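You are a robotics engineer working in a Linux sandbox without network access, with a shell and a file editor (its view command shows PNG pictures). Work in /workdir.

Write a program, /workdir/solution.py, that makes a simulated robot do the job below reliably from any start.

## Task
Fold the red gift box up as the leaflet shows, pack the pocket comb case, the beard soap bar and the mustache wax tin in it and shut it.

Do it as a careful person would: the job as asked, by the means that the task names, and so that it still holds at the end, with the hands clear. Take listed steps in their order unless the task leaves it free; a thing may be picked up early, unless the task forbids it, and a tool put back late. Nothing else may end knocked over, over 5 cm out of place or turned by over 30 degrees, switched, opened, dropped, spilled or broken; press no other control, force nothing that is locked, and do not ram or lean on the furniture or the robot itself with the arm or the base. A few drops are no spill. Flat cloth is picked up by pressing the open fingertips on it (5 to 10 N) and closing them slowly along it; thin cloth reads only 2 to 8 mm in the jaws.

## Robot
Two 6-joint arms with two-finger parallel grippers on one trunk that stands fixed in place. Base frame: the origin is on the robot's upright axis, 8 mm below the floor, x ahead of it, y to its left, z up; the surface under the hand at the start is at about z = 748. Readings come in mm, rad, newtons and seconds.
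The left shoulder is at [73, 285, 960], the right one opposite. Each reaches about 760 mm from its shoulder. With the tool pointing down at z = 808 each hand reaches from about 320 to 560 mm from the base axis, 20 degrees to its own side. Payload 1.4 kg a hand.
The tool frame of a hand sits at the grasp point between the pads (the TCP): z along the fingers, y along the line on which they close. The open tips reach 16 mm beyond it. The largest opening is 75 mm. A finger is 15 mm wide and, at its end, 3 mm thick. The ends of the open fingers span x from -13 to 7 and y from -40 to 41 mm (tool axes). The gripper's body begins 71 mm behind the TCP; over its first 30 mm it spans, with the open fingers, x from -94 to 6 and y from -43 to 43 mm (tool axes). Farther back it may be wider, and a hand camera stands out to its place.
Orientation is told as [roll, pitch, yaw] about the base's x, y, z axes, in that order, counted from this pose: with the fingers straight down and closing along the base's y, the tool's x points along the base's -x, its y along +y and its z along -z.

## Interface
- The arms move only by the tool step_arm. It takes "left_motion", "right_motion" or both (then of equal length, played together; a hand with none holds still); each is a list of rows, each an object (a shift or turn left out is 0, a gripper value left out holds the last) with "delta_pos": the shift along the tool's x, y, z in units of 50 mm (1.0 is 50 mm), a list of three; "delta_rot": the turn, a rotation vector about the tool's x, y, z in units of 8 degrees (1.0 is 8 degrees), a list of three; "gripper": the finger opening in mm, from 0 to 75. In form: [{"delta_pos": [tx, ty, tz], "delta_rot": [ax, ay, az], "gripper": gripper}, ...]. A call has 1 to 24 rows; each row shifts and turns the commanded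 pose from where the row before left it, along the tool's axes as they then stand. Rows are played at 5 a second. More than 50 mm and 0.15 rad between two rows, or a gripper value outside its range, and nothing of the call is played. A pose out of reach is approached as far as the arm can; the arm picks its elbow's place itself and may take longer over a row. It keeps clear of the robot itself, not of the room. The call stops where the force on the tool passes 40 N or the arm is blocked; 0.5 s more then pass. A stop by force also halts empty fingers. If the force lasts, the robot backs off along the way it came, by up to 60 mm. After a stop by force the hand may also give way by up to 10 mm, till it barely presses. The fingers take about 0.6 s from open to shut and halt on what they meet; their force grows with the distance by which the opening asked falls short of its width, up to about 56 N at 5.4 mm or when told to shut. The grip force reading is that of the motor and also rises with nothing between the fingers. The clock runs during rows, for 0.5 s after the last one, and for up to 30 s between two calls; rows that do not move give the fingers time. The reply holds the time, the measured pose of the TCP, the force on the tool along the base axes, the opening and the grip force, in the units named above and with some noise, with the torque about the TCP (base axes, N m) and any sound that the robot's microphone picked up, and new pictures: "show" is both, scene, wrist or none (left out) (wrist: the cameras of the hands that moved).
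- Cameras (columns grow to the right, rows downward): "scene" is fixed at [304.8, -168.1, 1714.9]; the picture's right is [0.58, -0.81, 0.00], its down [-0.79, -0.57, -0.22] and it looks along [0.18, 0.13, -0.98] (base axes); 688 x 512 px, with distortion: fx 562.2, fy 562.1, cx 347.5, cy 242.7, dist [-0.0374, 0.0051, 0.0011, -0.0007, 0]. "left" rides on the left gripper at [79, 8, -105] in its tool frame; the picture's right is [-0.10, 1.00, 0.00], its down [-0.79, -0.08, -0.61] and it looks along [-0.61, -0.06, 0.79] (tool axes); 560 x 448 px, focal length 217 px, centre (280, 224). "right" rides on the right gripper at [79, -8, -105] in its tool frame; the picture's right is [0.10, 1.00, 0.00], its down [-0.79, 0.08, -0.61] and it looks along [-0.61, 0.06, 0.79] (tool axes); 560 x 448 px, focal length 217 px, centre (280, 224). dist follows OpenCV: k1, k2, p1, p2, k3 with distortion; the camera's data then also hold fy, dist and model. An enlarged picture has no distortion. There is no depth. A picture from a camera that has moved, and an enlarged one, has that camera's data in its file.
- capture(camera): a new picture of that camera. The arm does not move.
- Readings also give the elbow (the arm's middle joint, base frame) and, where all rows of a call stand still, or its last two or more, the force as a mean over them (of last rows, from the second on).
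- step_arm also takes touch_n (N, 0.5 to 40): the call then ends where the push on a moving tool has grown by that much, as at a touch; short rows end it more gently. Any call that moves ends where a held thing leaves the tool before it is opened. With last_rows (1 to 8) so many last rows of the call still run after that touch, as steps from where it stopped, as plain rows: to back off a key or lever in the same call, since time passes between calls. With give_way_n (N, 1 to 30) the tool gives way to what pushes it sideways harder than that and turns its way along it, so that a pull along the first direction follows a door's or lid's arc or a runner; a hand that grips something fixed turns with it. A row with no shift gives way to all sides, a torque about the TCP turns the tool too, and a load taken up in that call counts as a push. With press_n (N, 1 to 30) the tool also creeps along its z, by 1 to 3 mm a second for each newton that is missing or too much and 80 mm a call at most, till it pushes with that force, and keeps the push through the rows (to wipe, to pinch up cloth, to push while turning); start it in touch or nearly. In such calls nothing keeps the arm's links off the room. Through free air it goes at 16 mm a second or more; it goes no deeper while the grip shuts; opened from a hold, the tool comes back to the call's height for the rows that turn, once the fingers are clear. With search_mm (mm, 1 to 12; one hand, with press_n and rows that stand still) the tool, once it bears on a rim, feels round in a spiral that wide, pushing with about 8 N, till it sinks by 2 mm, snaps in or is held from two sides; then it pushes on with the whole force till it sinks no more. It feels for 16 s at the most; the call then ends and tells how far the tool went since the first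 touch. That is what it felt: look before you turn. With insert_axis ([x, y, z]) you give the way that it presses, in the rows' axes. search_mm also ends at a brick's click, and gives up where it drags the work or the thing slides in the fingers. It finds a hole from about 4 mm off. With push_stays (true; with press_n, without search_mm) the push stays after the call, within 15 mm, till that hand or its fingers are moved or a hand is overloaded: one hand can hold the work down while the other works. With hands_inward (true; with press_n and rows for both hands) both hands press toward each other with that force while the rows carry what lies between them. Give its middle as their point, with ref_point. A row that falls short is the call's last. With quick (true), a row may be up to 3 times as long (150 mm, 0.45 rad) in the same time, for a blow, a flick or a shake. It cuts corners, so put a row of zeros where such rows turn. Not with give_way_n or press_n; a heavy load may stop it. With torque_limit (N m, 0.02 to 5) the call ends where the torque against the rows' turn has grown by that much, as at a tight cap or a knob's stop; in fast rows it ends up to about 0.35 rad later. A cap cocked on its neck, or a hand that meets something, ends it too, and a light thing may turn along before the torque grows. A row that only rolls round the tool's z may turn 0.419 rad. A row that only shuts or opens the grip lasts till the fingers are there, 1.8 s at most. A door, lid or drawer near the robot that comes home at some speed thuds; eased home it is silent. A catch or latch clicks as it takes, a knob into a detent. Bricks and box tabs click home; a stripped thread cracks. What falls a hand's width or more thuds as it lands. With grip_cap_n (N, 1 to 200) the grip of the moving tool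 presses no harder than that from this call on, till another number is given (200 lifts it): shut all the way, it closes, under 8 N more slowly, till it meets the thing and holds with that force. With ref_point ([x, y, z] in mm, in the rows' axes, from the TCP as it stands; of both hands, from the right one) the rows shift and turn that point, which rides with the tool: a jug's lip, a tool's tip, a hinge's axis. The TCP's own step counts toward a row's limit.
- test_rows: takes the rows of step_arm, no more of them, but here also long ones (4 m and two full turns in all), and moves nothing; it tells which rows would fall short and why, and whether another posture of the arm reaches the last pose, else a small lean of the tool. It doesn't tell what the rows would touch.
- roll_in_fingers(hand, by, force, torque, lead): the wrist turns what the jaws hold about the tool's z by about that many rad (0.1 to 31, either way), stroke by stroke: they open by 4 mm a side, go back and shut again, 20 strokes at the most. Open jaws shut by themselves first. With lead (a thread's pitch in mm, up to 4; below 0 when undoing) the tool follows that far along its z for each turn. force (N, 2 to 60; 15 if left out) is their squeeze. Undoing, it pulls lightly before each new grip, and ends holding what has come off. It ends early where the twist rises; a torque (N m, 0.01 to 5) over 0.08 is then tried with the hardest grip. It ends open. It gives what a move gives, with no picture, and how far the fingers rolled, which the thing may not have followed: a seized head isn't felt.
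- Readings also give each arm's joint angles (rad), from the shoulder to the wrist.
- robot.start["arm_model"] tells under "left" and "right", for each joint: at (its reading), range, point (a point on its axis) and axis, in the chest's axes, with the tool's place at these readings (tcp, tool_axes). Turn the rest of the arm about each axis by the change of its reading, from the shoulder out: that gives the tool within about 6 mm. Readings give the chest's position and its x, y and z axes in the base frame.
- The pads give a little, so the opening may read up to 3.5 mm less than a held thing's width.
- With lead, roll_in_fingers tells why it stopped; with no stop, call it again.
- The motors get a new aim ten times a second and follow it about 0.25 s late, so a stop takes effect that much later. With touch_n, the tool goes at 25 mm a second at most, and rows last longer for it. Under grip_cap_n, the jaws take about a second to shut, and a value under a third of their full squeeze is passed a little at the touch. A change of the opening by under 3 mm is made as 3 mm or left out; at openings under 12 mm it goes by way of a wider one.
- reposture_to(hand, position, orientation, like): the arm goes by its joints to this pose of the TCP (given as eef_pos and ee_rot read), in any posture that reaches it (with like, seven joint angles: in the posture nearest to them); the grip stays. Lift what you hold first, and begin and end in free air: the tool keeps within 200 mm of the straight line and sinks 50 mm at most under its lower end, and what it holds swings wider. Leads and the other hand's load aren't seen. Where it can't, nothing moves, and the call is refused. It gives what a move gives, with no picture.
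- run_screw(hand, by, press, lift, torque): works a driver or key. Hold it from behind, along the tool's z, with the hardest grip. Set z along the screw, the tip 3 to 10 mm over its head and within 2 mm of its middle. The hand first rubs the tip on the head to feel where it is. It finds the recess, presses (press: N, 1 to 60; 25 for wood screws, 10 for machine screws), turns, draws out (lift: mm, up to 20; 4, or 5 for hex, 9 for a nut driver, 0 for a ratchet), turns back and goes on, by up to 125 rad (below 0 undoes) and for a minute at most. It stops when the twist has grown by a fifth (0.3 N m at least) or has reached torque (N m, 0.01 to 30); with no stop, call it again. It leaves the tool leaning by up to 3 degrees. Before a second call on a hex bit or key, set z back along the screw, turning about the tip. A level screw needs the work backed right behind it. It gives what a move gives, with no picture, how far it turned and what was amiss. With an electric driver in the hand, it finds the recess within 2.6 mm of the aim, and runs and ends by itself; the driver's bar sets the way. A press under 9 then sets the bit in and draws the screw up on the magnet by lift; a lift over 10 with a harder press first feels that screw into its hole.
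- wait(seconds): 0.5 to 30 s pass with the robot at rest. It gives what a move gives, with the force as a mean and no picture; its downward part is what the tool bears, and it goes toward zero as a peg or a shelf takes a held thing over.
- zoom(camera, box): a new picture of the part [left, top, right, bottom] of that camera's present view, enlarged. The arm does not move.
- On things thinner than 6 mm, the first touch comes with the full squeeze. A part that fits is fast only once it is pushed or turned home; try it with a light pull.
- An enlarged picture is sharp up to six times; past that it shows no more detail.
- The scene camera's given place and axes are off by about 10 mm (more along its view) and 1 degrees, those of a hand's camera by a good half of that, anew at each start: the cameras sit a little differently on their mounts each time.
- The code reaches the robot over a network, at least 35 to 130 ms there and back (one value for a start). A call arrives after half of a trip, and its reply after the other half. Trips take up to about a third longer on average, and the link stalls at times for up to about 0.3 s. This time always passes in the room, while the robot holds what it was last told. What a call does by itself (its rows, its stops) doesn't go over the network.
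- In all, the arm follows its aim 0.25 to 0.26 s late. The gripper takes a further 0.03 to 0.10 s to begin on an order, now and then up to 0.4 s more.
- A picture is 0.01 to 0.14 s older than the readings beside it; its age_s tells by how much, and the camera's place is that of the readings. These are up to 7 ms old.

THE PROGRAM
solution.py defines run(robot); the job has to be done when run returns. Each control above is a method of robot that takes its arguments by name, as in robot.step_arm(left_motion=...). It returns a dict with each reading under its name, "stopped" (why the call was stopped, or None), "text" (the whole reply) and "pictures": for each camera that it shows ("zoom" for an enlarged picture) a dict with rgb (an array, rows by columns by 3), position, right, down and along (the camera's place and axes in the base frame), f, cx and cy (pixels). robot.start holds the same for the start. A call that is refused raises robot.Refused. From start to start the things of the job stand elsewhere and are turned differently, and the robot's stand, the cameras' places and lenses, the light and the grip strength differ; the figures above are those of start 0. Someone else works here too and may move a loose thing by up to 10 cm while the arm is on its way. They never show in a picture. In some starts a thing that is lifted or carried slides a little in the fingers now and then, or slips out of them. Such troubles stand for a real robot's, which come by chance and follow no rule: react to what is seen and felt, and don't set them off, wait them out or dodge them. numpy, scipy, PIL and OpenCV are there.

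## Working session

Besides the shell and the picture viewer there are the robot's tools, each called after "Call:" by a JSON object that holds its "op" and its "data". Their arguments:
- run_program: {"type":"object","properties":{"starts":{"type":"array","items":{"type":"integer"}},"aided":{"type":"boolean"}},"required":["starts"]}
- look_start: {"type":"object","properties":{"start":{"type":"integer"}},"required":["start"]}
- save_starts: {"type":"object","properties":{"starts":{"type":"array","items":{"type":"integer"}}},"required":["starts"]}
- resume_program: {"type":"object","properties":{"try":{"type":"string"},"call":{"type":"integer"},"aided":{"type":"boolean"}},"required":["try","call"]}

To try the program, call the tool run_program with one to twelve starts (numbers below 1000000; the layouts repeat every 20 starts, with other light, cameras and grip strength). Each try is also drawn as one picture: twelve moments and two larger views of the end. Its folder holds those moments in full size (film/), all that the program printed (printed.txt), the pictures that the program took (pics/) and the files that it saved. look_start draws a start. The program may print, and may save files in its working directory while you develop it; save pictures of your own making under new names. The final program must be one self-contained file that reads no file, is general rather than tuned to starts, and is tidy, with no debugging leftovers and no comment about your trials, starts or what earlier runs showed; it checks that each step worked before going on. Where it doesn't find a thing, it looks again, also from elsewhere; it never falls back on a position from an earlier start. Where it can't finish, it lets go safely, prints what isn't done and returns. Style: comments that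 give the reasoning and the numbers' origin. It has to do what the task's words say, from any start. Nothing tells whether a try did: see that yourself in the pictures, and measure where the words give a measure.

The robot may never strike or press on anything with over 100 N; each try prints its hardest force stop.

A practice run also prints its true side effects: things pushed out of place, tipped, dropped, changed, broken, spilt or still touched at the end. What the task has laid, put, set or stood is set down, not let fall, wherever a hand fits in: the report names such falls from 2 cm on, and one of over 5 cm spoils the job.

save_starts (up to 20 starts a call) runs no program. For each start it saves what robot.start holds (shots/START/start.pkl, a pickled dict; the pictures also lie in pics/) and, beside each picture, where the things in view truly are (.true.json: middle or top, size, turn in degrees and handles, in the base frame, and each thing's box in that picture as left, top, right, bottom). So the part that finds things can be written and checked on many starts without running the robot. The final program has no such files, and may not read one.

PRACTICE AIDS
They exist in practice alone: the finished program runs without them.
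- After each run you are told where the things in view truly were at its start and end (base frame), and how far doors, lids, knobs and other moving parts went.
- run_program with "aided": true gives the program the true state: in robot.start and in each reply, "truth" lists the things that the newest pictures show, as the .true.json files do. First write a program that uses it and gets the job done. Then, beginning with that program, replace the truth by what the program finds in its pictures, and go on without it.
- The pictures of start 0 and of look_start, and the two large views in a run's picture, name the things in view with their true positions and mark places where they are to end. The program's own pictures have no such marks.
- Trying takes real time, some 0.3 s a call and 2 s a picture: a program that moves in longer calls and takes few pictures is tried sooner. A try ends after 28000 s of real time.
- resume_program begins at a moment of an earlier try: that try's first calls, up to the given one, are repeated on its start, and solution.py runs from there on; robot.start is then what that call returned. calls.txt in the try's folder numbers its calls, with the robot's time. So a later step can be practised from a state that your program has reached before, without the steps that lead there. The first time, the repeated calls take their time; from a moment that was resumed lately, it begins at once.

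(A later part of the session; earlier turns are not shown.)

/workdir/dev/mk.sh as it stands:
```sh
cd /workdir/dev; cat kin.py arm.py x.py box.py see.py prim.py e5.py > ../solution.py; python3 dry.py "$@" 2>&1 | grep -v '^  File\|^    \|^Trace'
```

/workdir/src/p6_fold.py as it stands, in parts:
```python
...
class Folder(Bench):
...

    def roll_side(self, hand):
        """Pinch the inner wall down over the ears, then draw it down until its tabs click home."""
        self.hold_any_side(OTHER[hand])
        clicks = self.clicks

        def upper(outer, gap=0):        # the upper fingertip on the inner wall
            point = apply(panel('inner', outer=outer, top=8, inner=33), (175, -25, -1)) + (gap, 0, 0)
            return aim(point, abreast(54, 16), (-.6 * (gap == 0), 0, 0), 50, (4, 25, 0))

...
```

```bash
cd /workdir/runs; r=$(ls -t | head -1); cat $r/o.txt | cut -c1-200; grep "stand_back:\|stroke:6\|roll_side:" $r/trace.txt | grep -v "held thing"| cut -c1-150 | sed 's/roll_side//;s/  */ /g;s/ F\[[^]]*\]//' | grep "=" | head -n 64
```

```text
485 stand_back r b=91
511 drag
545 pop_side l Li=13(25) Lt=25(9)
568 raise_side l Li=43(31) Lo=47 Lt=-2(10)
619 roll_side l Li=43(78) Lo=49 Lt=63(28)
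668 roll_side l Li=45(78) Lo=51 Lt=61(28)
719 roll_side l err[ -0.  242.6  59. ] sh0.14 Li=45(156) Lo=51(42) Lt=61(24)
FAILED 719 Failure('the box cannot be made out any more') ['fl:2108', 'fold_side:1945', 'until:1864', 'inspect:2058', 'inspect:1172']
real 585 s
476 stand_back:13 R[183.9 99.6 46.7] g0 l=-0.6
477 stand_back:14 R[71.7 89.7 33.7] g0 l=-0.0
478 stand_back:15 R[69.7 59.5 36. ] g0 b=92
521 stroke:6 L[151.5 -9. 43. ] g50 Li=-0.5 Lo=0.7 Lt=-0.6
529 stroke:6 L[168.5 -7.5 41.5] g50 Li=20 Lo=-0.0 Lt=16
536 stroke:6 L[139.8 -6.8 58.6] g50 Li=46 Lo=6 Lt=22
584 :23 L[ 93.6 -22.6 65.3] g50 Li=35 Lo=82 Lt=12
585 :24 L[ 78.9 -20.4 52.2] g26 Lbe=95 Li=72 Lo=90 Lt=24
586 :28 L[ 82. -21.6 43.5] g26 Lbe=93 Li=103 Lo=86
587 :28 L[ 83.2 -22.2 41. ] g26 Lbe=90 Lfe=90 Li=105
589 :29 Ro=-0.7
590 :30 L[ 81.2 -19.7 49.8] g35 Li=84 Lt=15 Ro=0.0
591 :32 L[69.8 -5.6 40.9] g40 Li=100 Lo=90 Lt=19
592 :32 L[70.9 -2.5 34. ] g34 Li=114 Lt=22
593 :32 L[73.5 -1.1 27. ] g29 Li=126
594 :33 L[76.5 -1.5 20.2] g24 Li=136
595 :35 L[77.9 -1.5 20. ] g19 Lt=28
597 :35 L[81. -0.8 19.7] g14 Li=131 Lt=39
600 :35 L[83.6 -1. 20.5] g10 Li=128 Lt=48
601 :36 L[85. -0.3 20.5] g6 Lt=53 Ri=1.1 Ro=-2.2 Rt=0.6
602 :37 L[85.3 -0.3 20.4] g6 Li=125
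603 :39 L[84.4 -2.5 12.8] g6 Lt=55 Ro=-1.8
605 :41 L[64.8 -3.9 14.9] g56 Li=84 Lo=85 Lt=30 Ri=0.2 Ro=0.0 Rt=-0.2
606 :42 L[54. -7.7 95.3] g70 Li=77 Lo=54 Ro=-0.6
636 :23 L[ 91.9 -23.4 64.5] g50 Lo=68
637 :24 L[ 79.7 -23. 45.7] g27 box[ 0.5 -2.2 1.1] Li=90 Lo=90 Lt=35
638 :28 L[ 83. -24.9 42.7] g26 box[ 0.7 -2.2 1.2] Lbe=89 Lfe=89 Lo=85 Lt=41 Ri=0.8 Ro=-1.9 Rt=0.6
641 :29 box[ 0.7 -2.2 1.2] Li=88 Lt=44 Ro=-2.4
642 :30 L[ 81.7 -23.8 46.7] g34 box[ 0.7 -2.2 1.2] Li=85 Lo=81 Lt=32 Ri=0.2 Ro=0.8 Rt=-0.2
643 :32 L[71.7 -7.4 39.4] g40 box[ 0.3 -2. 0.8] Li=91 Lo=85 Ro=0.0
644 :32 L[71.3 -3.7 33. ] g34 box[ 0.3 -1.8 0.8] Li=102 Lt=37
645 :32 L[73.2 -3.5 27.1] g29 box[ 0.3 -1.8 0.8] Li=109 Lo=88 Lt=40
646 :33 L[76. -2.9 18.9] g24 box[ 0.3 -1.6 0.8] Li=118 Lo=90 Lt=42
647 :35 L[79.2 -3.7 17.6] g19 Li=124
648 :35 L[80.9 -3.7 18.2] g15 Li=126 Lt=45
649 :35 L[83. -3.7 18.4] g10 Lt=50
650 :36 L[83.9 -2. 18.9] g6 Lt=54 Ri=1.9 Ro=-3.8 Rt=1.2
652 :39 L[82.9 -4.4 11.7] g6 Lt=55 Ri=1.2 Ro=-2.9
654 :41 L[65.6 -3.9 13.8] g56 Li=87 Lo=82 Lt=31 Ri=0.3 Ro=-0.0 Rt=-0.2
655 :42 L[54.9 -7.8 95.6] g70 box[ 3.4 -0.2 0.5] b=88 Li=78 Lo=66 Ri=3.8 Ro=5.7 Rt=4.0
679 :21 L[178. -22.4 64.9] g50 Lbe=93
683 :23 L[ 93. -24. 63.9] g50 Lo=66
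684 :24 L[ 80.3 -22.3 46.1] g26 Li=91 Lo=90 Lt=35
685 :28 L[ 81.5 -22.8 43.6] g26 Lo=88 Lt=43
686 :28 L[ 83. -23.2 40.7] g27 Lbe=89 Lfe=89 Li=88 Lo=86 Lt=52
687 :28 L[ 82.9 -26. 38.3] g27 Li=77 Lt=57 Ri=0.9 Ro=-2.0 Rt=0.5
689 :30 L[ 82.1 -22.8 46.3] g34 Li=82 Lo=83 Lt=32 Ri=0.2 Ro=0.5 Rt=-0.2
690 :32 L[71.9 -7.2 40. ] g38 Li=90 Lo=88 Lt=35
691 :32 L[71.5 -4.1 33.8] g35 Li=99 Lt=38 Ro=0.0
692 :32 L[73.1 -2.9 26.3] g29 Li=108 Lo=90 Lt=42
693 :33 L[76.5 -3.2 19.9] g24 Li=116 Lt=44
694 :35 L[79.7 -3.4 19.3] g21 Li=120
695 :35 L[82.1 -3.6 18.8] g14 Li=126 Lt=47
696 :35 L[84.2 -3.7 18.7] g10 Lt=53
697 :36 L[84.3 -2.9 19.1] g6 Ri=1.5 Ro=-3.1 Rt=1.0
698 :37 L[84.4 -3. 18.9] g6 Lt=54
699 :39 L[83.5 -4.6 13.1] g6 Li=124
701 :41 L[68.2 -2.9 13.6] g56 Li=78 Lo=80 Lt=16 Ri=0.3 Ro=0.1 Rt=-0.3
702 :42 L[55. -7.5 93. ] g70 box[ 2.9 0.3 -0. ] Lo=66 Ri=3.8 Ro=5.8 Rt=4.1
```

```bash
cd /workdir/src; ls -la; wc -l p*.py; cat mk.sh; cat p1_base.py p2_arm.py
```

```text
total 188
drwxr-xr-x  2 agent agent  4096 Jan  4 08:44 .
drwxr-xr-x 14 agent agent  4096 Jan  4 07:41 ..
-rw-r--r--  1 agent agent  8036 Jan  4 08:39 dev.py
-rw-r--r--  1 agent agent  4255 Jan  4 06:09 dry.py
-rw-r--r--  1 agent agent  1905 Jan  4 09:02 e.py
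-rw-r--r--  1 agent agent   217 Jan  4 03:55 ed.py
-rw-r--r--  1 agent agent  1069 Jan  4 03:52 lv.py
-rw-r--r--  1 agent agent  2920 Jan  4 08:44 mg.py
-rw-r--r--  1 agent agent   251 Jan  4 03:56 mk.sh
-rw-r--r--  1 agent agent  3456 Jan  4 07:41 p1_base.py
-rw-r--r--  1 agent agent 12835 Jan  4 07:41 p2_arm.py
-rw-r--r--  1 agent agent  7052 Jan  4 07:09 p3_box.py
-rw-r--r--  1 agent agent 12357 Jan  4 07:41 p4a_see.py
-rw-r--r--  1 agent agent  9453 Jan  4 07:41 p4b_measure.py
-rw-r--r--  1 agent agent  3756 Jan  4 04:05 p4c_things.py
-rw-r--r--  1 agent agent 11140 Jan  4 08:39 p5_bench.py
-rw-r--r--  1 agent agent 22581 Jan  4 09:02 p6_fold.py
-rw-r--r--  1 agent agent 12718 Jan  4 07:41 p7_pack.py
-rw-r--r--  1 agent agent  7930 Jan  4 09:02 p8_job.py
-rw-r--r--  1 agent agent  4916 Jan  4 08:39 sim.py
-rw-r--r--  1 agent agent  1133 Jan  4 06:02 t.py
-rw-r--r--  1 agent agent  1888 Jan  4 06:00 tm.py
-rw-r--r--  1 agent agent   863 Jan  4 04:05 tt.py
-rw-r--r--  1 agent agent   538 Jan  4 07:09 x.py
   125 p1_base.py
   248 p2_arm.py
   144 p3_box.py
   238 p4a_see.py
   163 p4b_measure.py
    69 p4c_things.py
   203 p5_bench.py
   396 p6_fold.py
   227 p7_pack.py
   181 p8_job.py
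  1994 total
# sh mk.sh [python lines appended]  -> dev build;  FINAL=1 sh mk.sh -> final build
cd /workdir/src; cat p[0-9]*.py > ../solution.py
[ -n "$FINAL" ] || { cat dev.py >> ../solution.py; echo "$*" >> ../solution.py; }
python3 -m py_compile ../solution.py
"""Fold the red mailer box from its flat blank, pack three things in it and shut it.

The order is the leaflet's: long walls up, ears in, side walls up and rolled over the ears,
then (with the things inside) the lid's wings and tuck flap, and the lid.

Three facts shape the method:
 * Card springs back, so every crease is bent well past its final angle and held there.
 * The box is light and slides at under 1 N, so one hand holds it while the other folds.
 * The arms are soft and misread their own pose, so they are first calibrated against the
   blank, and forces are made by aiming beyond the contact by what the joints will give.

After each step the hands draw back, the fold angles are measured in three cameras, and the
step is repeated if it fell short.  Units are mm, degrees and newtons; joint angles are in rad.
"""
import re
from collections import namedtuple
from contextlib import suppress
from functools import lru_cache

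import cv2
import numpy as np
from numpy.linalg import inv, norm
from scipy.optimize import least_squares
from scipy.spatial import ConvexHull, cKDTree
from scipy.spatial.transform import Rotation

HANDS = ('left', 'right')
OTHER = {'left': 'right', 'right': 'left'}


class Trouble(Exception):
    """A step did not go as planned and may be tried again."""


class Failure(Exception):
    """The job cannot be finished."""


# ---------------------------------------------------------------------------- geometry

def rotv(vector):
    """Rotation matrix of a rotation vector (rad)."""
    return cv2.Rodrigues(np.array(vector, float))[0]


def logr(R):
    """Rotation vector (rad) of a rotation matrix."""
    sine = np.array([R[2, 1] - R[1, 2], R[0, 2] - R[2, 0], R[1, 0] - R[0, 1]]) / 2
    cosine = (np.trace(R) - 1) / 2
    if cosine < -.99:
        return Rotation.from_matrix(R).as_rotvec()
    return sine / np.sinc(np.arctan2(norm(sine), cosine) / np.pi)


def rx(angle):
    return rotv([np.radians(angle), 0, 0])


def ry(angle):
    return rotv([0, np.radians(angle), 0])


def rz(angle):
    return rotv([0, 0, np.radians(angle)])


def cos_sin(angle):
    return np.cos(np.radians(angle)), np.sin(np.radians(angle))


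def unit(v):
    return v / (norm(v, axis=-1, keepdims=True) + 1e-9)


def pose(R=np.eye(3), p=(0, 0, 0)):
    T = np.eye(4)
    T[:3, :3], T[:3, 3] = R, p
    return T


def shift(x, y, z):
    return pose(p=(x, y, z))


def level(x, y, z, yaw):
    return pose(rz(yaw), (x, y, z))


def yaw_of(T):
    return np.degrees(np.arctan2(T[1, 0], T[0, 0]))


def apply(T, points):
    return np.asarray(points, float) @ T[:3, :3].T + T[:3, 3]


def nudge(T, step):
    """T moved along and turned about its own axes by step = (3 x mm, 3 x degrees)."""
    return T @ pose(rotv(np.radians(step[3:])), step[:3])


def apart(A, B):
    """Distance (mm) and angle (rad) between two poses."""
    return norm(B[:3, 3] - A[:3, 3]), norm(logr(A[:3, :3].T @ B[:3, :3]))


def alike(A, B, distance, angle):
    return np.less(apart(A, B), (distance, angle)).all()


def between(A, B, part):
    turn = logr(A[:3, :3].T @ B[:3, :3])
    return pose(A[:3, :3] @ rotv(part * turn), A[:3, 3] + part * (B[:3, 3] - A[:3, 3]))


def within(outline, point):
    """How far a point lies inside an outline; below 0 outside it."""
    return cv2.pointPolygonTest(np.float32(outline), (float(point[0]), float(point[1])), True)


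def nearest_rotation(M):
    u, _, vt = np.linalg.svd(M)
    return u @ vt


# ---------------------------------------------------------------------------- the arms

DOWN = np.diag([-1., 1., -1.])      # the tool's axes at zero roll, pitch and yaw
TIP = shift(-1, 0, 15.5)            # from the TCP to the middle of the fingertips
MOTORS = [0, 1, 3, 4, 5, 6]         # the third of the seven joint readings is always zero

# What kind of joints these are, from the shoulder to the wrist.
STIFFNESS = np.array([80, 80, 80, 10, 10, 10.])         # of the servos, N m / rad
LAG = np.radians([.2, .8, .6, .42, .4, .38])            # friction: a motor stops short by this
SAG = np.radians([0, .05, .14, .4, .45, 0])             # bending behind the motor, per N m
HANG = np.radians([0, 0, 0, .1, .12, .15])              # slack taken up by gravity
PLAY = np.radians([.18, .06, .04, .04, .04, .02])       # slack taken up by the last motion
MASSES = (1.47, .98, .47, .4, .6)                       # kg: upper arm to gripper

Waypoint = namedtuple('Waypoint', 'q force jaws')       # joints, push on the world, opening


def read_pose(reply, hand):
    R = Rotation.from_euler('xyz', reply[hand + '_ee_rot']).as_matrix()
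    return pose(R @ DOWN, reply[hand + '_eef_pos'])


class Chain:
    """The nominal kinematics of one arm, by which the robot reads and commands its tool."""

    def __init__(self, model, chest):
        self.home = np.array(model['at'])[MOTORS]
        self.limits = np.array(model['range'])[MOTORS]
        self.points = np.array(model['point'])[MOTORS] + chest
        self.axes = unit(np.array(model['axis'])[MOTORS])
        self.tool = pose(nearest_rotation(np.transpose(model['tool_axes'])), model['tcp'] + chest)

    def frames(self, q):
        """The tool's pose, its Jacobian and a point on each joint's axis."""
        R, p, axes, points = np.eye(3), np.zeros(3), [], []
        for axis, point, angle in zip(self.axes, self.points, q - self.home):
            axes.append(R @ axis)
            points.append(R @ point + p)
            R = R @ rotv(axis * angle)
            p = points[-1] - R @ point
        T, axes, points = pose(R, p) @ self.tool, np.array(axes), np.array(points)
        return T, np.vstack([np.cross(axes, T[:3, 3] - points).T, axes.T]), points

    def forward(self, q):
        return self.frames(q)[0]

    def inverse(self, T, q, limits=None):
        """Joint angles near q that give the pose T.  At a joint's limit, the place is kept before the turn."""
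        low, high = (self.limits if limits is None else limits).T
        weight = np.array([6, 6, 6, 200, 200, 200.])
        for _ in range(60):
            now, J, _ = self.frames(q)
            miss = weight * np.r_[T[:3, 3] - now[:3, 3], logr(T[:3, :3] @ now[:3, :3].T)]
            J = J * weight[:, None]
            step = np.linalg.solve(J.T @ J + 100 * np.eye(6), J.T @ miss)
            J[:, np.where(step < 0, q <= low, q >= high)] = 0
            step = np.linalg.solve(J.T @ J + 100 * np.eye(6), J.T @ miss)
            if norm(step) < 2e-5:
                break
            q = np.clip(q + step * min(1, .4 / np.abs(step).max()), low, high)
        return q


class Arm:
    """One arm as it really is: where its fingertips are, and what to command to put them there."""

    def __init__(self, hand, start):
        self.hand = hand
        self.chain = Chain(start['arm_model'][hand], np.round(start['chest position']))
        self.offsets, self.base = np.zeros(6), np.eye(4)    # errors that the calibration finds
        self.mount = self.nominal_mount = None              # the hand camera, seen from the tip
        self.way = np.zeros(6)                              # the way each joint last moved, -1..1
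        # Command minus reading, per joint, as a linear function of traits(); learnt in free air.
        self.lead = np.c_[np.zeros((6, 2)), LAG]
        self.lead_cov = np.tile(np.diag(np.radians([.5, .05, .12]) ** 2), (6, 1, 1))
        self.read(start)
        self.first_load = self.gravity(self.q)
        self.rest()

    def read(self, reply):
        self.reading = read_pose(reply, self.hand)
        # The pose is read more finely than the joints, so the joints are taken from it.
        self.q = self.chain.inverse(self.reading, np.array(reply[self.hand + '_joint angles'])[MOTORS])
        self.width = reply[self.hand + '_gripper_width']

    def rest(self):
        """Take the measured state for the commanded one, as the robot does after a stop."""
        self.command, self.sent_jaws = self.reading, self.width
        self.goal = Waypoint(self.q, np.zeros(3), float(np.clip(self.width, 0, 75)))

    def gravity(self, q):
        T, J, points = self.chain.frames(q)
        centres = np.vstack([(points[1:5] + points[2:6]) / 2, apply(T, (-40, 0, -90))])
        torque = np.zeros(6)
        for n, (centre, mass) in enumerate(zip(centres, MASSES), 2):
            lever = centre - points[:n]
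            torque[:n] += 9.81e-3 * mass * (J[4, :n] * lever[:, 0] - J[3, :n] * lever[:, 1])
        return torque

    def flex(self, q):
        load = self.gravity(q)
        return SAG * load + HANG * np.tanh(load / .05) - PLAY * self.way

    def traits(self, q):
        return np.c_[np.ones(6), (self.gravity(q) - self.first_load) * [1, 1, 1, 8, 8, 0], self.way]

    def learn(self, before):
        """Kalman update of self.lead for the joints that have just moved freely."""
        traits = self.traits(self.q)
        surprise = self.chain.inverse(self.command, self.q) - self.q - (traits * self.lead).sum(1)
        for j, (f, cov) in enumerate(zip(traits, self.lead_cov)):
            if abs(self.q[j] - before[j]) > .012 and .9 < abs(self.way[j]) < 1.1:
                cov[0, 0] += np.radians(.05) ** 2
                gain = cov @ f / (f @ cov @ f + np.radians(.2) ** 2)
                self.lead[j] += gain * surprise[j]
                cov -= np.outer(gain, f @ cov)

    def tip(self, q=None):
        """True pose of the fingertips at the joint readings q (the present ones by default)."""
        q = self.q if q is None else q
        return self.base @ self.chain.forward(q + self.offsets + self.flex(q)) @ TIP

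    def hides(self, q, camera, points):
        """The share of the points that the arm would hide from a camera; it is about 100 mm thick."""
        T, _, joints = self.chain.frames(q)
        beads = np.linspace(joints, [*joints[1:], T[:3, 3]], 8).reshape(-1, 1, 3) - camera[:3, 3]
        return (norm(np.cross(beads, unit(points - camera[:3, 3])), axis=2) < 50).any(0).mean()

    def error(self):
        return (self.tip() - self.tip(self.goal.q))[:3, 3]

    def solve(self, T, near=None):
        """Joint readings at which the fingertips truly have the pose T."""
        near = self.chain.home * [1, 1, 1, 1, 1, 0] if near is None else near
        limits = self.chain.limits + self.offsets[:, None] + [.03, -.03]
        tool = inv(self.base) @ T @ inv(TIP)
        q = self.chain.inverse(tool, near + self.offsets, limits)
        if not alike(self.chain.forward(q), tool, 1.5, .1):
            raise Trouble(f'the {self.hand} hand cannot reach {np.round(T[:3, 3])}')
        return q - self.offsets - self.flex(q - self.offsets)

    def line(self, targets, step, turn):
        """Waypoints along straight lines through the (pose, force, jaws) targets."""
        path, (q, force, jaws), A = [], self.goal, self.tip(self.goal.q)
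        for B, end_force, end_jaws in targets:
            end_jaws = jaws if end_jaws is None else end_jaws
            length, angle = apart(A, B)
            count = int(np.ceil(max(1, length / step, angle / turn, norm(end_force - force) / 3.01)))
            for part in np.arange(1, count + 1) / count:
                q = self.solve(between(A, B, part), q)
                path.append(Waypoint(q, force + part * (end_force - force), jaws + part * (end_jaws - jaws)))
            A, force, jaws = B, end_force, end_jaws
        return path

    def arc(self, T, jaws):
        """Waypoints to the pose T that are straight in the joints, for large turns in free air."""
        end, count = self.solve(T), 1
        while True:
            joints = np.linspace(self.goal.q, end, count + 1)
            poses = [self.chain.forward(q) for q in joints]
            if all(alike(A, B, 38, .115) for A, B in zip(poses, poses[1:])):
                return [Waypoint(q, np.zeros(3), self.goal.jaws if jaws is None else jaws) for q in joints[1:]]
            count += 1 + count // 3

    def row(self, point, last):
        """The step_arm row that leads to a waypoint.  The joints are springs, so a force is made
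        by commanding each of them past its place by the torque it needs over its stiffness."""
        change = point.q - self.goal.q
        self.way = self.way + (np.sign(change) - self.way) * np.minimum(1, np.abs(change) / .004)
        self.goal = point
        T, J, _ = self.chain.frames(point.q + self.offsets)
        force = self.base[:3, :3].T @ point.force
        give = J.T @ np.r_[force, np.cross(TIP[2, 3] * T[:3, 2], force)] / 1000 / STIFFNESS
        T = self.chain.forward(point.q + (self.traits(point.q) * self.lead).sum(1) + give)
        length, angle = apart(self.command, T)
        T = between(self.command, T, 1 / max(1, length / 49, angle / .147))     # a row's limits
        delta, self.command = inv(self.command) @ T, T
        row = {'delta_pos': (delta[:3, 3] / 50).tolist(),
               'delta_rot': (logr(delta[:3, :3]) / np.radians(8)).tolist()}
        # The gripper does not make changes of under 3 mm well, so small ones are saved up.
        if abs(point.jaws - self.sent_jaws) >= 3 or (last and point.jaws != self.sent_jaws):
            self.sent_jaws = point.jaws
            row['gripper'] = float(np.clip(point.jaws, 0, 75))
        return row


class Rig:
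    """Both arms: plays waypoints on the robot and deals with its stops."""

    def __init__(self, robot):
        self.robot = robot
        self.arms = {hand: Arm(hand, robot.start) for hand in HANDS}
        self.clicks = 0             # tabs heard clicking home
        self.carrying = None        # the held thing's name, and the aim at which it was picked up

    def call(self, control, **arguments):
        try:
            reply = getattr(self.robot, control)(**arguments)
        except self.robot.Refused as refusal:
            raise Failure(f'the robot refused a call: {refusal}') from None
        for arm in self.arms.values():
            if arm.hand + '_eef_pos' in reply:
                arm.read(reply)
        self.clicks += ''.join(re.findall(r'heard:.*', reply.get('text', ''))).count('click')
        return reply

    def wait(self, seconds):
        self.call('wait', seconds=seconds)

    def play(self, paths, **options):
        """Play waypoints for one or both hands together; the shorter path waits at its end."""
        paths = {hand: path or [self.arms[hand].goal] for hand, path in paths.items()}
        done, total = 0, max(map(len, paths.values()))
        while done < total:
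            numbers = range(done, min(total, done + 24))
            rows = {hand + '_motion': [self.arms[hand].row(path[min(n, len(path) - 1)], n >= len(path) - 1)
                                       for n in numbers] for hand, path in paths.items()}
            reply = self.call('step_arm', **rows, **options)
            stop = reply['stopped']
            if stop and 'held thing' in stop and not self.carrying:
                # A flap sliding out from between the fingers ends the call too; that is harmless.
                for hand, arm in self.arms.items():
                    arm.command, arm.sent_jaws = arm.reading, arm.width
                    paths.setdefault(hand, [arm.goal])
                row = re.search(r'in row (\d+)', reply['text'])
                done += int(row[1]) if row else len(numbers)
                total = max(total, done + 1)
            elif stop or 'out of reach' in reply['text']:
                for hand in HANDS if stop else paths:
                    self.arms[hand].rest()
                raise Trouble(stop or 'a pose was out of reach')
            else:
                done += len(numbers)
        return reply

    def settle(self, hands):
        """Creep up to within 1 mm of the goal by leaning on the joints that friction holds back."""
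        for _ in range(4):
            hands = [hand for hand in hands if norm(self.arms[hand].error()) > 1]
            if not hands:
                return
            for arm in map(self.arms.get, hands):
                short = arm.goal.q - arm.q
                way = np.where(arm.way * np.sign(short) > .5, arm.way + .7 * short / arm.lead[:, 2], .8 * np.sign(short))
                arm.way = np.where(np.abs(short) < np.radians([.1, .15, .15, .2, .2, .4]), arm.way, np.clip(way, -3, 3))
            self.play({hand: [] for hand in hands})
```

```bash
cd /workdir/src; cat p3_box.py p5_bench.py
```

```text
# ---------------------------------------------------------------------------- the box
# Box frame: origin under the middle of the base, u to the right, v toward the lid, z up.
# The die cut is measured from enlarged pictures of the flat blank; the card is 2 mm thick.
# Only the right half is given.  A fold angle is 0 when flat and 90 in the finished box.

def symmetric(half):
    return half + [(-u, v) for u, v in half[::-1]]


Panel = namedtuple('Panel', 'parent hinge axis outline')
EAR = [(86, 58), (133.5, 58), (137.4, 62), (137.4, 96.3), (112.5, 110.3), (86, 112)]
WING = [(86.6, 116.8), (95.9, 120.9), (104.2, 127.1), (113, 136.6), (121.5, 148.5), (129.5, 162.1),
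        (129.5, 201), (80, 218.6)]
TUCK = [(75.7, 223.7), (75.7, 253.5), (74.1, 261.9), (69.2, 269.2), (62.2, 273.9), (53.8, 275.6)]
PANELS = {
    'base': Panel(None, None, None, symmetric([(88.3, -56), (88.3, 56)])),
    'front': Panel('base', (0, -56), (-1, 0), symmetric([(3, -103), (7.6, -105.8), (10.8, -113.4),
                                                         (86, -113.4), (86, -56)])),
    'back': Panel('base', (0, 56), (1, 0), symmetric([(86, 56), (86, 114.3)])),
    'lid': Panel('back', (0, 114.3), (1, 0), symmetric([(80, 114.3), (80, 223.7)])),
    'tuck': Panel('lid', (0, 223.7), (1, 0), symmetric(TUCK)),
    'front_ear': Panel('front', (86, 0), (0, -1), [(u, -v) for u, v in EAR[::-1]]),
    'back_ear': Panel('back', (86, 0), (0, -1), EAR),
    'outer': Panel('base', (88.3, 0), (0, -1), [(88.3, -56.7), (146.4, -56.7), (146.4, 56.7), (88.3, 56.7)]),
    'top': Panel('outer', (146.4, 0), (0, -1), [(146.4, -53.7), (151, -53.5), (151, 53.5), (146.4, 53.7)]),
    'inner': Panel('top', (151, 0), (0, -1), [(151, -53.5), (206.8, -50.7), (206.8, 50.7), (151, 53.5)]),
    'wing': Panel('lid', (80, 0), (0, -1), [(80, 116)] + WING),
}
MIDDLE = ('base', 'front', 'back', 'lid', 'tuck')       # the other panels come in pairs
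OUTLINE = np.array(symmetric(
    [(10.8, -113.4), (86, -113.4)] + PANELS['front_ear'].outline[:-1]
    + [(133.5, -56.7), (146.4, -56.7), (146.4, -53.7), (206.8, -50.7), (206.8, 50.7), (146.4, 53.7),
       (146.4, 56.7), (133.5, 56.7)] + EAR[1:] + WING + [(80, 223.7)] + TUCK))


def crease(side, name):
    """The key under which the fold angle of a panel on that side is kept."""
    return name if name in MIDDLE else f'{side} {name}'


@lru_cache(256)
def hinge(name, angle):
    R, pivot = rotv(np.array([*PANELS[name].axis, 0]) * np.radians(angle)), np.array([*PANELS[name].hinge, 1.])
    return pose(R, pivot - R @ pivot)


def panel(name, **angles):
    """The pose that takes points of a right-hand panel from the flat blank to the folded box."""
    parent = PANELS[name].parent
    return panel(parent, **angles) @ hinge(name, angles.get(name, 0)) if parent else np.eye(4)


SHEETS = [(side, name) for name in PANELS for side in HANDS if side == 'right' or name not in MIDDLE]
CREASES = [crease(*sheet) for sheet in SHEETS[1:]]
CORNERS = [np.array([(u, v, 1) for u, v in PANELS[name].outline]) for _, name in SHEETS]


def sheet_poses(folds):
    """The poses of all panels, left and right, for these fold angles."""
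    angles = {side: {name: folds.get(crease(side, name), 0) for name in PANELS} for side in HANDS}
    return np.array([MIRROR[side] @ panel(name, **angles[side]) for side, name in SHEETS])


def sprung_back(angle):
    """What this card keeps of a bend that was held for six seconds or more."""
    return min(angle - 13.5, .65 * angle - 5)


# ---------------------------------------------------------------------------- hand poses
# Every motion is written for the right hand on the right side of the box, in the box frame.
# The left hand makes the mirror image of it.

Aim = namedtuple('Aim', 'pose force jaws')
MIRROR = {'left': np.diag([-1., 1, 1, 1]), 'right': np.eye(4)}
SWAP_FINGERS = {'left': np.diag([1., -1, 1, 1]), 'right': np.eye(4)}


def facing(camera, lean=0, toward=None):
    """Fingers down with the camera at that azimuth (0 outward, 270 toward the robot); then the
    hand leans over toward an azimuth, by default the camera's."""
    c, s = cos_sin(camera if toward is None else toward)
    return rotv(np.radians(lean) * np.array([-s, c, 0])) @ rz(camera + 180) @ DOWN


def abreast(lean, rock=0, yaw=0):
    """Jaws closing along u; the hand rocks toward the robot and then leans outward."""
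    return rz(yaw) @ ry(lean) @ rx(rock) @ facing(270)


def aim(point, R, force=(0, 0, 0), jaws=None, spot=(0, 0, 0)):
    """Put a spot of the hand (tool axes, from between the fingertips) on a point."""
    return Aim(pose(R, np.subtract(point, R @ spot)), np.array(force, float), jaws)


def beside(target, u=0, v=0, z=0):
    """The same aim some way off, pressing on nothing."""
    return Aim(shift(u, v, z) @ target.pose, np.zeros(3), target.jaws)


def finger_points():
    """Points on one shut finger.  It is a wedge, straight on the camera's side (x = 7)."""
    depth, back, thickness = [0, 30, 57, 73], [-6, -33, -57, -90], [3, 10, 21, 29]
    return np.array([(x, y, -d) for d in range(0, 74, 3) for y in (d / 24, np.interp(d, depth, thickness))
                     for x in np.linspace(np.interp(d, depth, back), 7, 12)])


FINGER = finger_points()
FINGERS = np.vstack([FINGER, FINGER * (1, -1, 1)])


def against(name, angles, point, R, gap=0, push=0, fingers=FINGERS):
    """Shut fingers on the outside of a folded panel, their tip over a point of the blank.
    With a gap they hover that far off; without one they may push."""
    T, outline = panel(name, **angles), np.float32(PANELS[name].outline)
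    local = fingers @ (T[:3, :3].T @ R).T + (*point, 0)
    depth = max(z for u, v, z in local.tolist() if cv2.pointPolygonTest(outline, (u, v), False) >= 0)
    return aim(apply(T, (*point, -depth - gap)), R, T[:3, 2] * push * (gap == 0), 0)


# ---------------------------------------------------------------------------- the things
# berth: the pose in which a thing first touches the base, in its hand's half of the box frame.
# The comb case ends along the front wall, the soap and the tin side by side behind it; that
# leaves room for the lid's flaps.  leans: how the hand may lean when it grips, the best first.

Thing = namedtuple('Thing', 'hand colour size round leans berth')
THINGS = {
    'comb case': Thing('right', 'tan', (105, 34, 16), False, (10, 0, 20, 30, 40),
                       aim((12, -19, 2), rx(10), spot=(0, -17, 0)).pose),
    'soap bar': Thing('right', 'green', (72, 46, 19), False, (10, 0, 20, 30),
                      aim((28, 3, 2), rx(18), spot=(0, -23, 0)).pose),
    'wax tin': Thing('left', 'black', (51, 51, 18), True, (37,),
                     aim((16, 19, 2), ry(-13) @ rz(270), spot=(0, -25, 0)).pose),
}


def thing_outline(name):
    """Points round the foot of a thing, in its own frame."""
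    thing = THINGS[name]
    ring = np.array([(*cos_sin(angle), 0) for angle in np.arange(0, 360, 22.5)])
    if not thing.round:
        ring /= np.abs(ring).max(1, keepdims=True)
    return ring * thing.size / 2


# ---------------------------------------------------------------------------- moving and looking

class Bench(Rig):
    """The robot at its table: motions in the box's frame, and what the cameras tell of the box."""

    # (fingertip, facing) for the calibration: four high views, then the postures used in folding.
    SURVEY = [((150, 0, 150), (270, 8, 0)), ((140, 20, 140), (330, 15)), ((150, -30, 140), (225, 15, 320)),
              ((140, 30, 130), (20, 20, 0)), ((150, 80, 75), (270, 22, 290)), ((110, 60, 75), (270, 60, 352)),
              ((120, 30, 70), (245, 60, 335)), ((90, 20, 65), (300, 45, 330)), ((90, -60, 60), (0, 25, 350)),
              ((90, 30, 60), (0, 45, 330)), ((170, 0, 60), (0, 42)), ((120, 30, 60), (0, 32, 300)),
              ((120, 20, 60), (270, 36, 290)), ((190, 10, 60), (270, 8, 320))]
    # From here a hand camera sees the whole box past the fingers, and the scene camera sees it too.
    LOOKOUT = aim((265, -70, 175), facing(345, 50), jaws=0)
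    INWARD = aim((50, 110, 1010), facing(345))      # high above the trunk, from the base's origin

    def __init__(self, robot):
        super().__init__(robot)
        self.cameras = robot.start['pictures']
        self.scene = self.cameras['scene']
        self.scene_fix = np.eye(4)      # corrects the given pose of the scene camera
        self.box = level(385, 0, 740, -90)      # nominal, until the blank has been found
        self.folds = {crease(side, name): 0. for side in HANDS for name in PANELS if name != 'base'}
        self.locked = set()             # the creases that cannot move any more
        self.leaflet = self.table = None
        self.folding = False            # from then on the box stays square before the robot
        self.way_out = {}               # of the hand that holds the box

    def world(self, hand, target, frame=None):
        frame = (self.box if frame is None else frame) @ MIRROR[hand]
        return Aim(frame @ target.pose @ SWAP_FINGERS[hand], frame[:3, :3] @ target.force, target.jaws)

    def own(self, hand, T, jaws=None):
        """A pose of the fingertips in the base frame, as an aim of that hand."""
        return Aim(inv(self.box @ MIRROR[hand]) @ T @ SWAP_FINGERS[hand], np.zeros(3), jaws)

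    def here(self, hand):
        arm = self.arms[hand]
        return self.own(hand, arm.tip(arm.goal.q))

    def stray(self, hand):
        """How far the fingertips have stopped from their goal, in that hand's half of the box frame."""
        return self.arms[hand].error() @ (self.box @ MIRROR[hand])[:3, :3]

    def go(self, hand, *aims, other=(), step=25, turn=.12, exact=False, **options):
        """Move along straight lines, at step mm and turn rad a row; the other hand may move too.
        exact is for motions that end in free air, where the hand can be made to arrive."""
        plans = {hand: aims, OTHER[hand]: other} if other else {hand: aims}
        before = {h: self.arms[h].q for h in plans}
        self.play({h: self.arms[h].line([self.world(h, a) for a in plans[h]], step, turn) for h in plans}, **options)
        if exact:
            free = [h for h in plans if not self.arms[h].goal.force.any()]
            for h in free:
                self.arms[h].learn(before[h])
            self.settle(free)

    def swing(self, targets, frame=None, **options):
        self.play({hand: self.arms[hand].arc(self.world(hand, target, frame).pose, target.jaws)
                   for hand, target in targets.items()}, **options)

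    @staticmethod
    def gate(target):
        """Beside the box and above the things, where the hand has room to turn."""
        u, v, z = target.pose[:3, 3]
        return beside(target, max(225 - u, 15), min(0, 20 - v / 2), max(105 - z, 10))

    def enter(self, hand, target):
        self.swing({hand: self.gate(target)})
        self.go(hand, beside(target))

    def leave(self, hand):
        here = self.here(hand)
        path = [here] + self.way_out.pop(hand, [])
        self.go(hand, *path, self.gate(path[-1]))

    def withdraw(self):
        """Both hands to the lookouts.  The holder goes last, or a bent flap would fling the box away."""
        nominal = level(385, 0, self.box[2, 3], -90)
        for hand in sorted(HANDS, key=lambda h: h in self.way_out):
            u, _, z = self.here(hand).pose[:3, 3]
            if self.folding and (u < 220 or z < 100):
                self.leave(hand)
            elif z < 70:
                self.go(hand, beside(self.here(hand), z=75 - z))
        self.swing(dict.fromkeys(HANDS, self.LOOKOUT), nominal, grip_cap_n=200)

    def park(self):
        """Both hands high up beside their shoulders, out of the scene camera's view of the table."""
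        self.swing(dict.fromkeys(HANDS, aim((470, 0, 0), facing(270), jaws=0)), level(215, 0, 985, -90))

    def scene_view(self, point=None, radius=None):
        """An enlarged picture by the scene camera round a point, or of all that it sees.
        The camera may stand beside the robot; the arm on that side then swings inward for the picture."""
        height, width = self.scene['rgb'].shape[:2]
        window, camera = [0, 0, width, height], self.scene_fix @ camera_pose(self.scene)
        grid = np.array([(x, y, 0) for x in np.linspace(-1, 1, 7) for y in np.linspace(-1, 1, 7)])
        spots = (450, 0, self.box[2, 3]) + grid * (200, 400, 0)
        if point is not None:
            window, spots = self.window(self.scene, camera, point, radius), point + grid * radius / 2
        arm = self.arms['left' if camera[1, 3] > 0 else 'right']
        inward = self.world(arm.hand, self.INWARD, level(0, 0, 0, -90)).pose
        path = [arm.goal]
        if arm.hides(arm.q, camera, spots) > arm.hides(arm.solve(inward), camera, spots) + .15:
            path += arm.arc(inward, None)
            self.play({arm.hand: path})
        picture = self.call('zoom', camera='scene', box=window)['pictures']['zoom']
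        if path[1:]:
            self.play({arm.hand: path[::-1]})
        return View(picture, self.scene_fix @ camera_pose(picture))

    def hand_view(self, hand, point, radius):
        arm = self.arms[hand]
        window = self.window(self.cameras[hand], arm.tip() @ arm.mount, point, radius)
        picture = self.call('zoom', camera=hand, box=window)['pictures']['zoom']
        fix = arm.tip() @ arm.mount @ inv(arm.reading @ TIP @ arm.nominal_mount)
        return View(picture, fix @ camera_pose(picture))

    @staticmethod
    def window(picture, T, point, radius):
        size = np.array(picture['rgb'].shape[1::-1])
        x, y, z = apply(inv(T), point)
        z = max(z, 1)
        half = size * min(.5, picture['f'] * radius / z / size[1])
        centre = np.clip(picture['f'] * np.array([x, y]) / z + (picture['cx'], picture['cy']), half, size - half)
        return [int(n) for n in (*(centre - half), *(centre + half))]

    def find_blank(self):
        """Locate the flat blank.  It lies level, which corrects the scene camera's tilt as well."""
        for _ in range(3):
            guess = spot_blank(self.scene_view(), self.box[2, 3])
            if guess is not None:
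                view = self.scene_view(apply(guess, (0, 60, 0)), 265)
                camera = view.T
                if locate_camera(view, guess) is not None:
                    return camera @ inv(view.T) @ guess
            self.withdraw()
            self.park()
        raise Failure('the flat box cannot be found')

    def calibrate(self):
        self.park()
        for attempt in range(3):
            seen = self.find_blank()
            self.box = level(*seen[:3, 3], yaw_of(seen))
            self.scene_fix = self.box @ inv(seen) @ self.scene_fix
            frame = level(360, .6 * apply(self.box, (0, 50, 0))[1] + 20 * attempt, self.box[2, 3], -90)
            fits = [Calibration(arm, self.box) for arm in self.arms.values()]
            for number, (point, posture) in enumerate(self.SURVEY):
                before = {hand: arm.q for hand, arm in self.arms.items()}
                self.swing(dict.fromkeys(HANDS, aim(point, facing(*posture), jaws=75)), frame)
                for hand, arm in self.arms.items():
                    arm.learn(before[hand])
                pictures = self.play(dict.fromkeys(HANDS, []), show='wrist')['pictures']
                for fit in fits:
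                    fit.add(pictures[fit.arm.hand])
                    if number == 3:     # a first estimate, before the hands go low
                        fit.rough([40, 40, 30, 30, 20, 20, 14, 10, 7, 5, 3, 2, 2])
            for fit in fits:
                fit.rough([10, 7, 5, 3, 2, 2])
            agreed = all([fit.fine() for fit in fits])
            self.park()
            if agreed and apart(self.find_blank(), self.box)[0] < 8:    # nobody has moved the blank
                break
        else:
            raise Failure('the arms cannot be calibrated')
        # So far all is in the scene camera's frame; the shoulders know better where the robot is.
        centring = shift(*np.mean([a.chain.points[0] - apply(a.base, a.chain.points[0]) for a in self.arms.values()], 0))
        self.box, self.scene_fix = centring @ self.box, centring @ self.scene_fix
        for arm in self.arms.values():
            arm.base = centring @ arm.base
        view = self.scene_view()
        self.leaflet, self.table = find_leaflet(view, self.box), find_table(view, self.box)

    def inspect(self, expected):
        """Measure the box's pose and folds from the lookouts; expected holds the folds that should have changed."""
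        middle = apply(self.box, (0, 60 if expected.get('back', self.folds['back']) < 60 else 0, 40))
        for radius in 240, 340:
            views = [self.scene_view(middle, radius)] + [self.hand_view(h, middle + (0, 0, 40), radius) for h in HANDS]
            measurement = Measurement(views, self.box)
            if radius > 240:
                measurement.search(self.folds)
            box, folds, share = measurement.fit(self.folds, expected, self.locked)
            if share > .55:
                self.box, self.folds = box, folds
                return
        raise Failure('the box cannot be made out any more')

    def find(self, name):
        """Where a thing lies now, by the scene camera or else by a hand camera from several places."""
        z = self.box[2, 3]
        self.park()
        for guess in spot_thing(self.scene_view(), name, z):
            if (place := fit_thing(self.scene_view(guess[:3, 3], 110), name, guess)) is not None:
                return place
        for hand in sorted(HANDS, key=lambda h: h != THINGS[name].hand):
            for u, v, camera in (400, 0, 270), (280, 0, 350), (300, 120, 290), (130, 0, 270):
                self.swing({hand: aim((u, v, 245), facing(camera), jaws=75)}, level(290, 0, z, -90))
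                for guess in spot_thing(self.hand_view(hand, self.box[:3, 3], np.inf), name, z):
                    if (place := fit_thing(self.hand_view(hand, guess[:3, 3], 130), name, guess)) is not None:
                        return place
            self.park()
        raise Failure(f'the {name} cannot be found')
```

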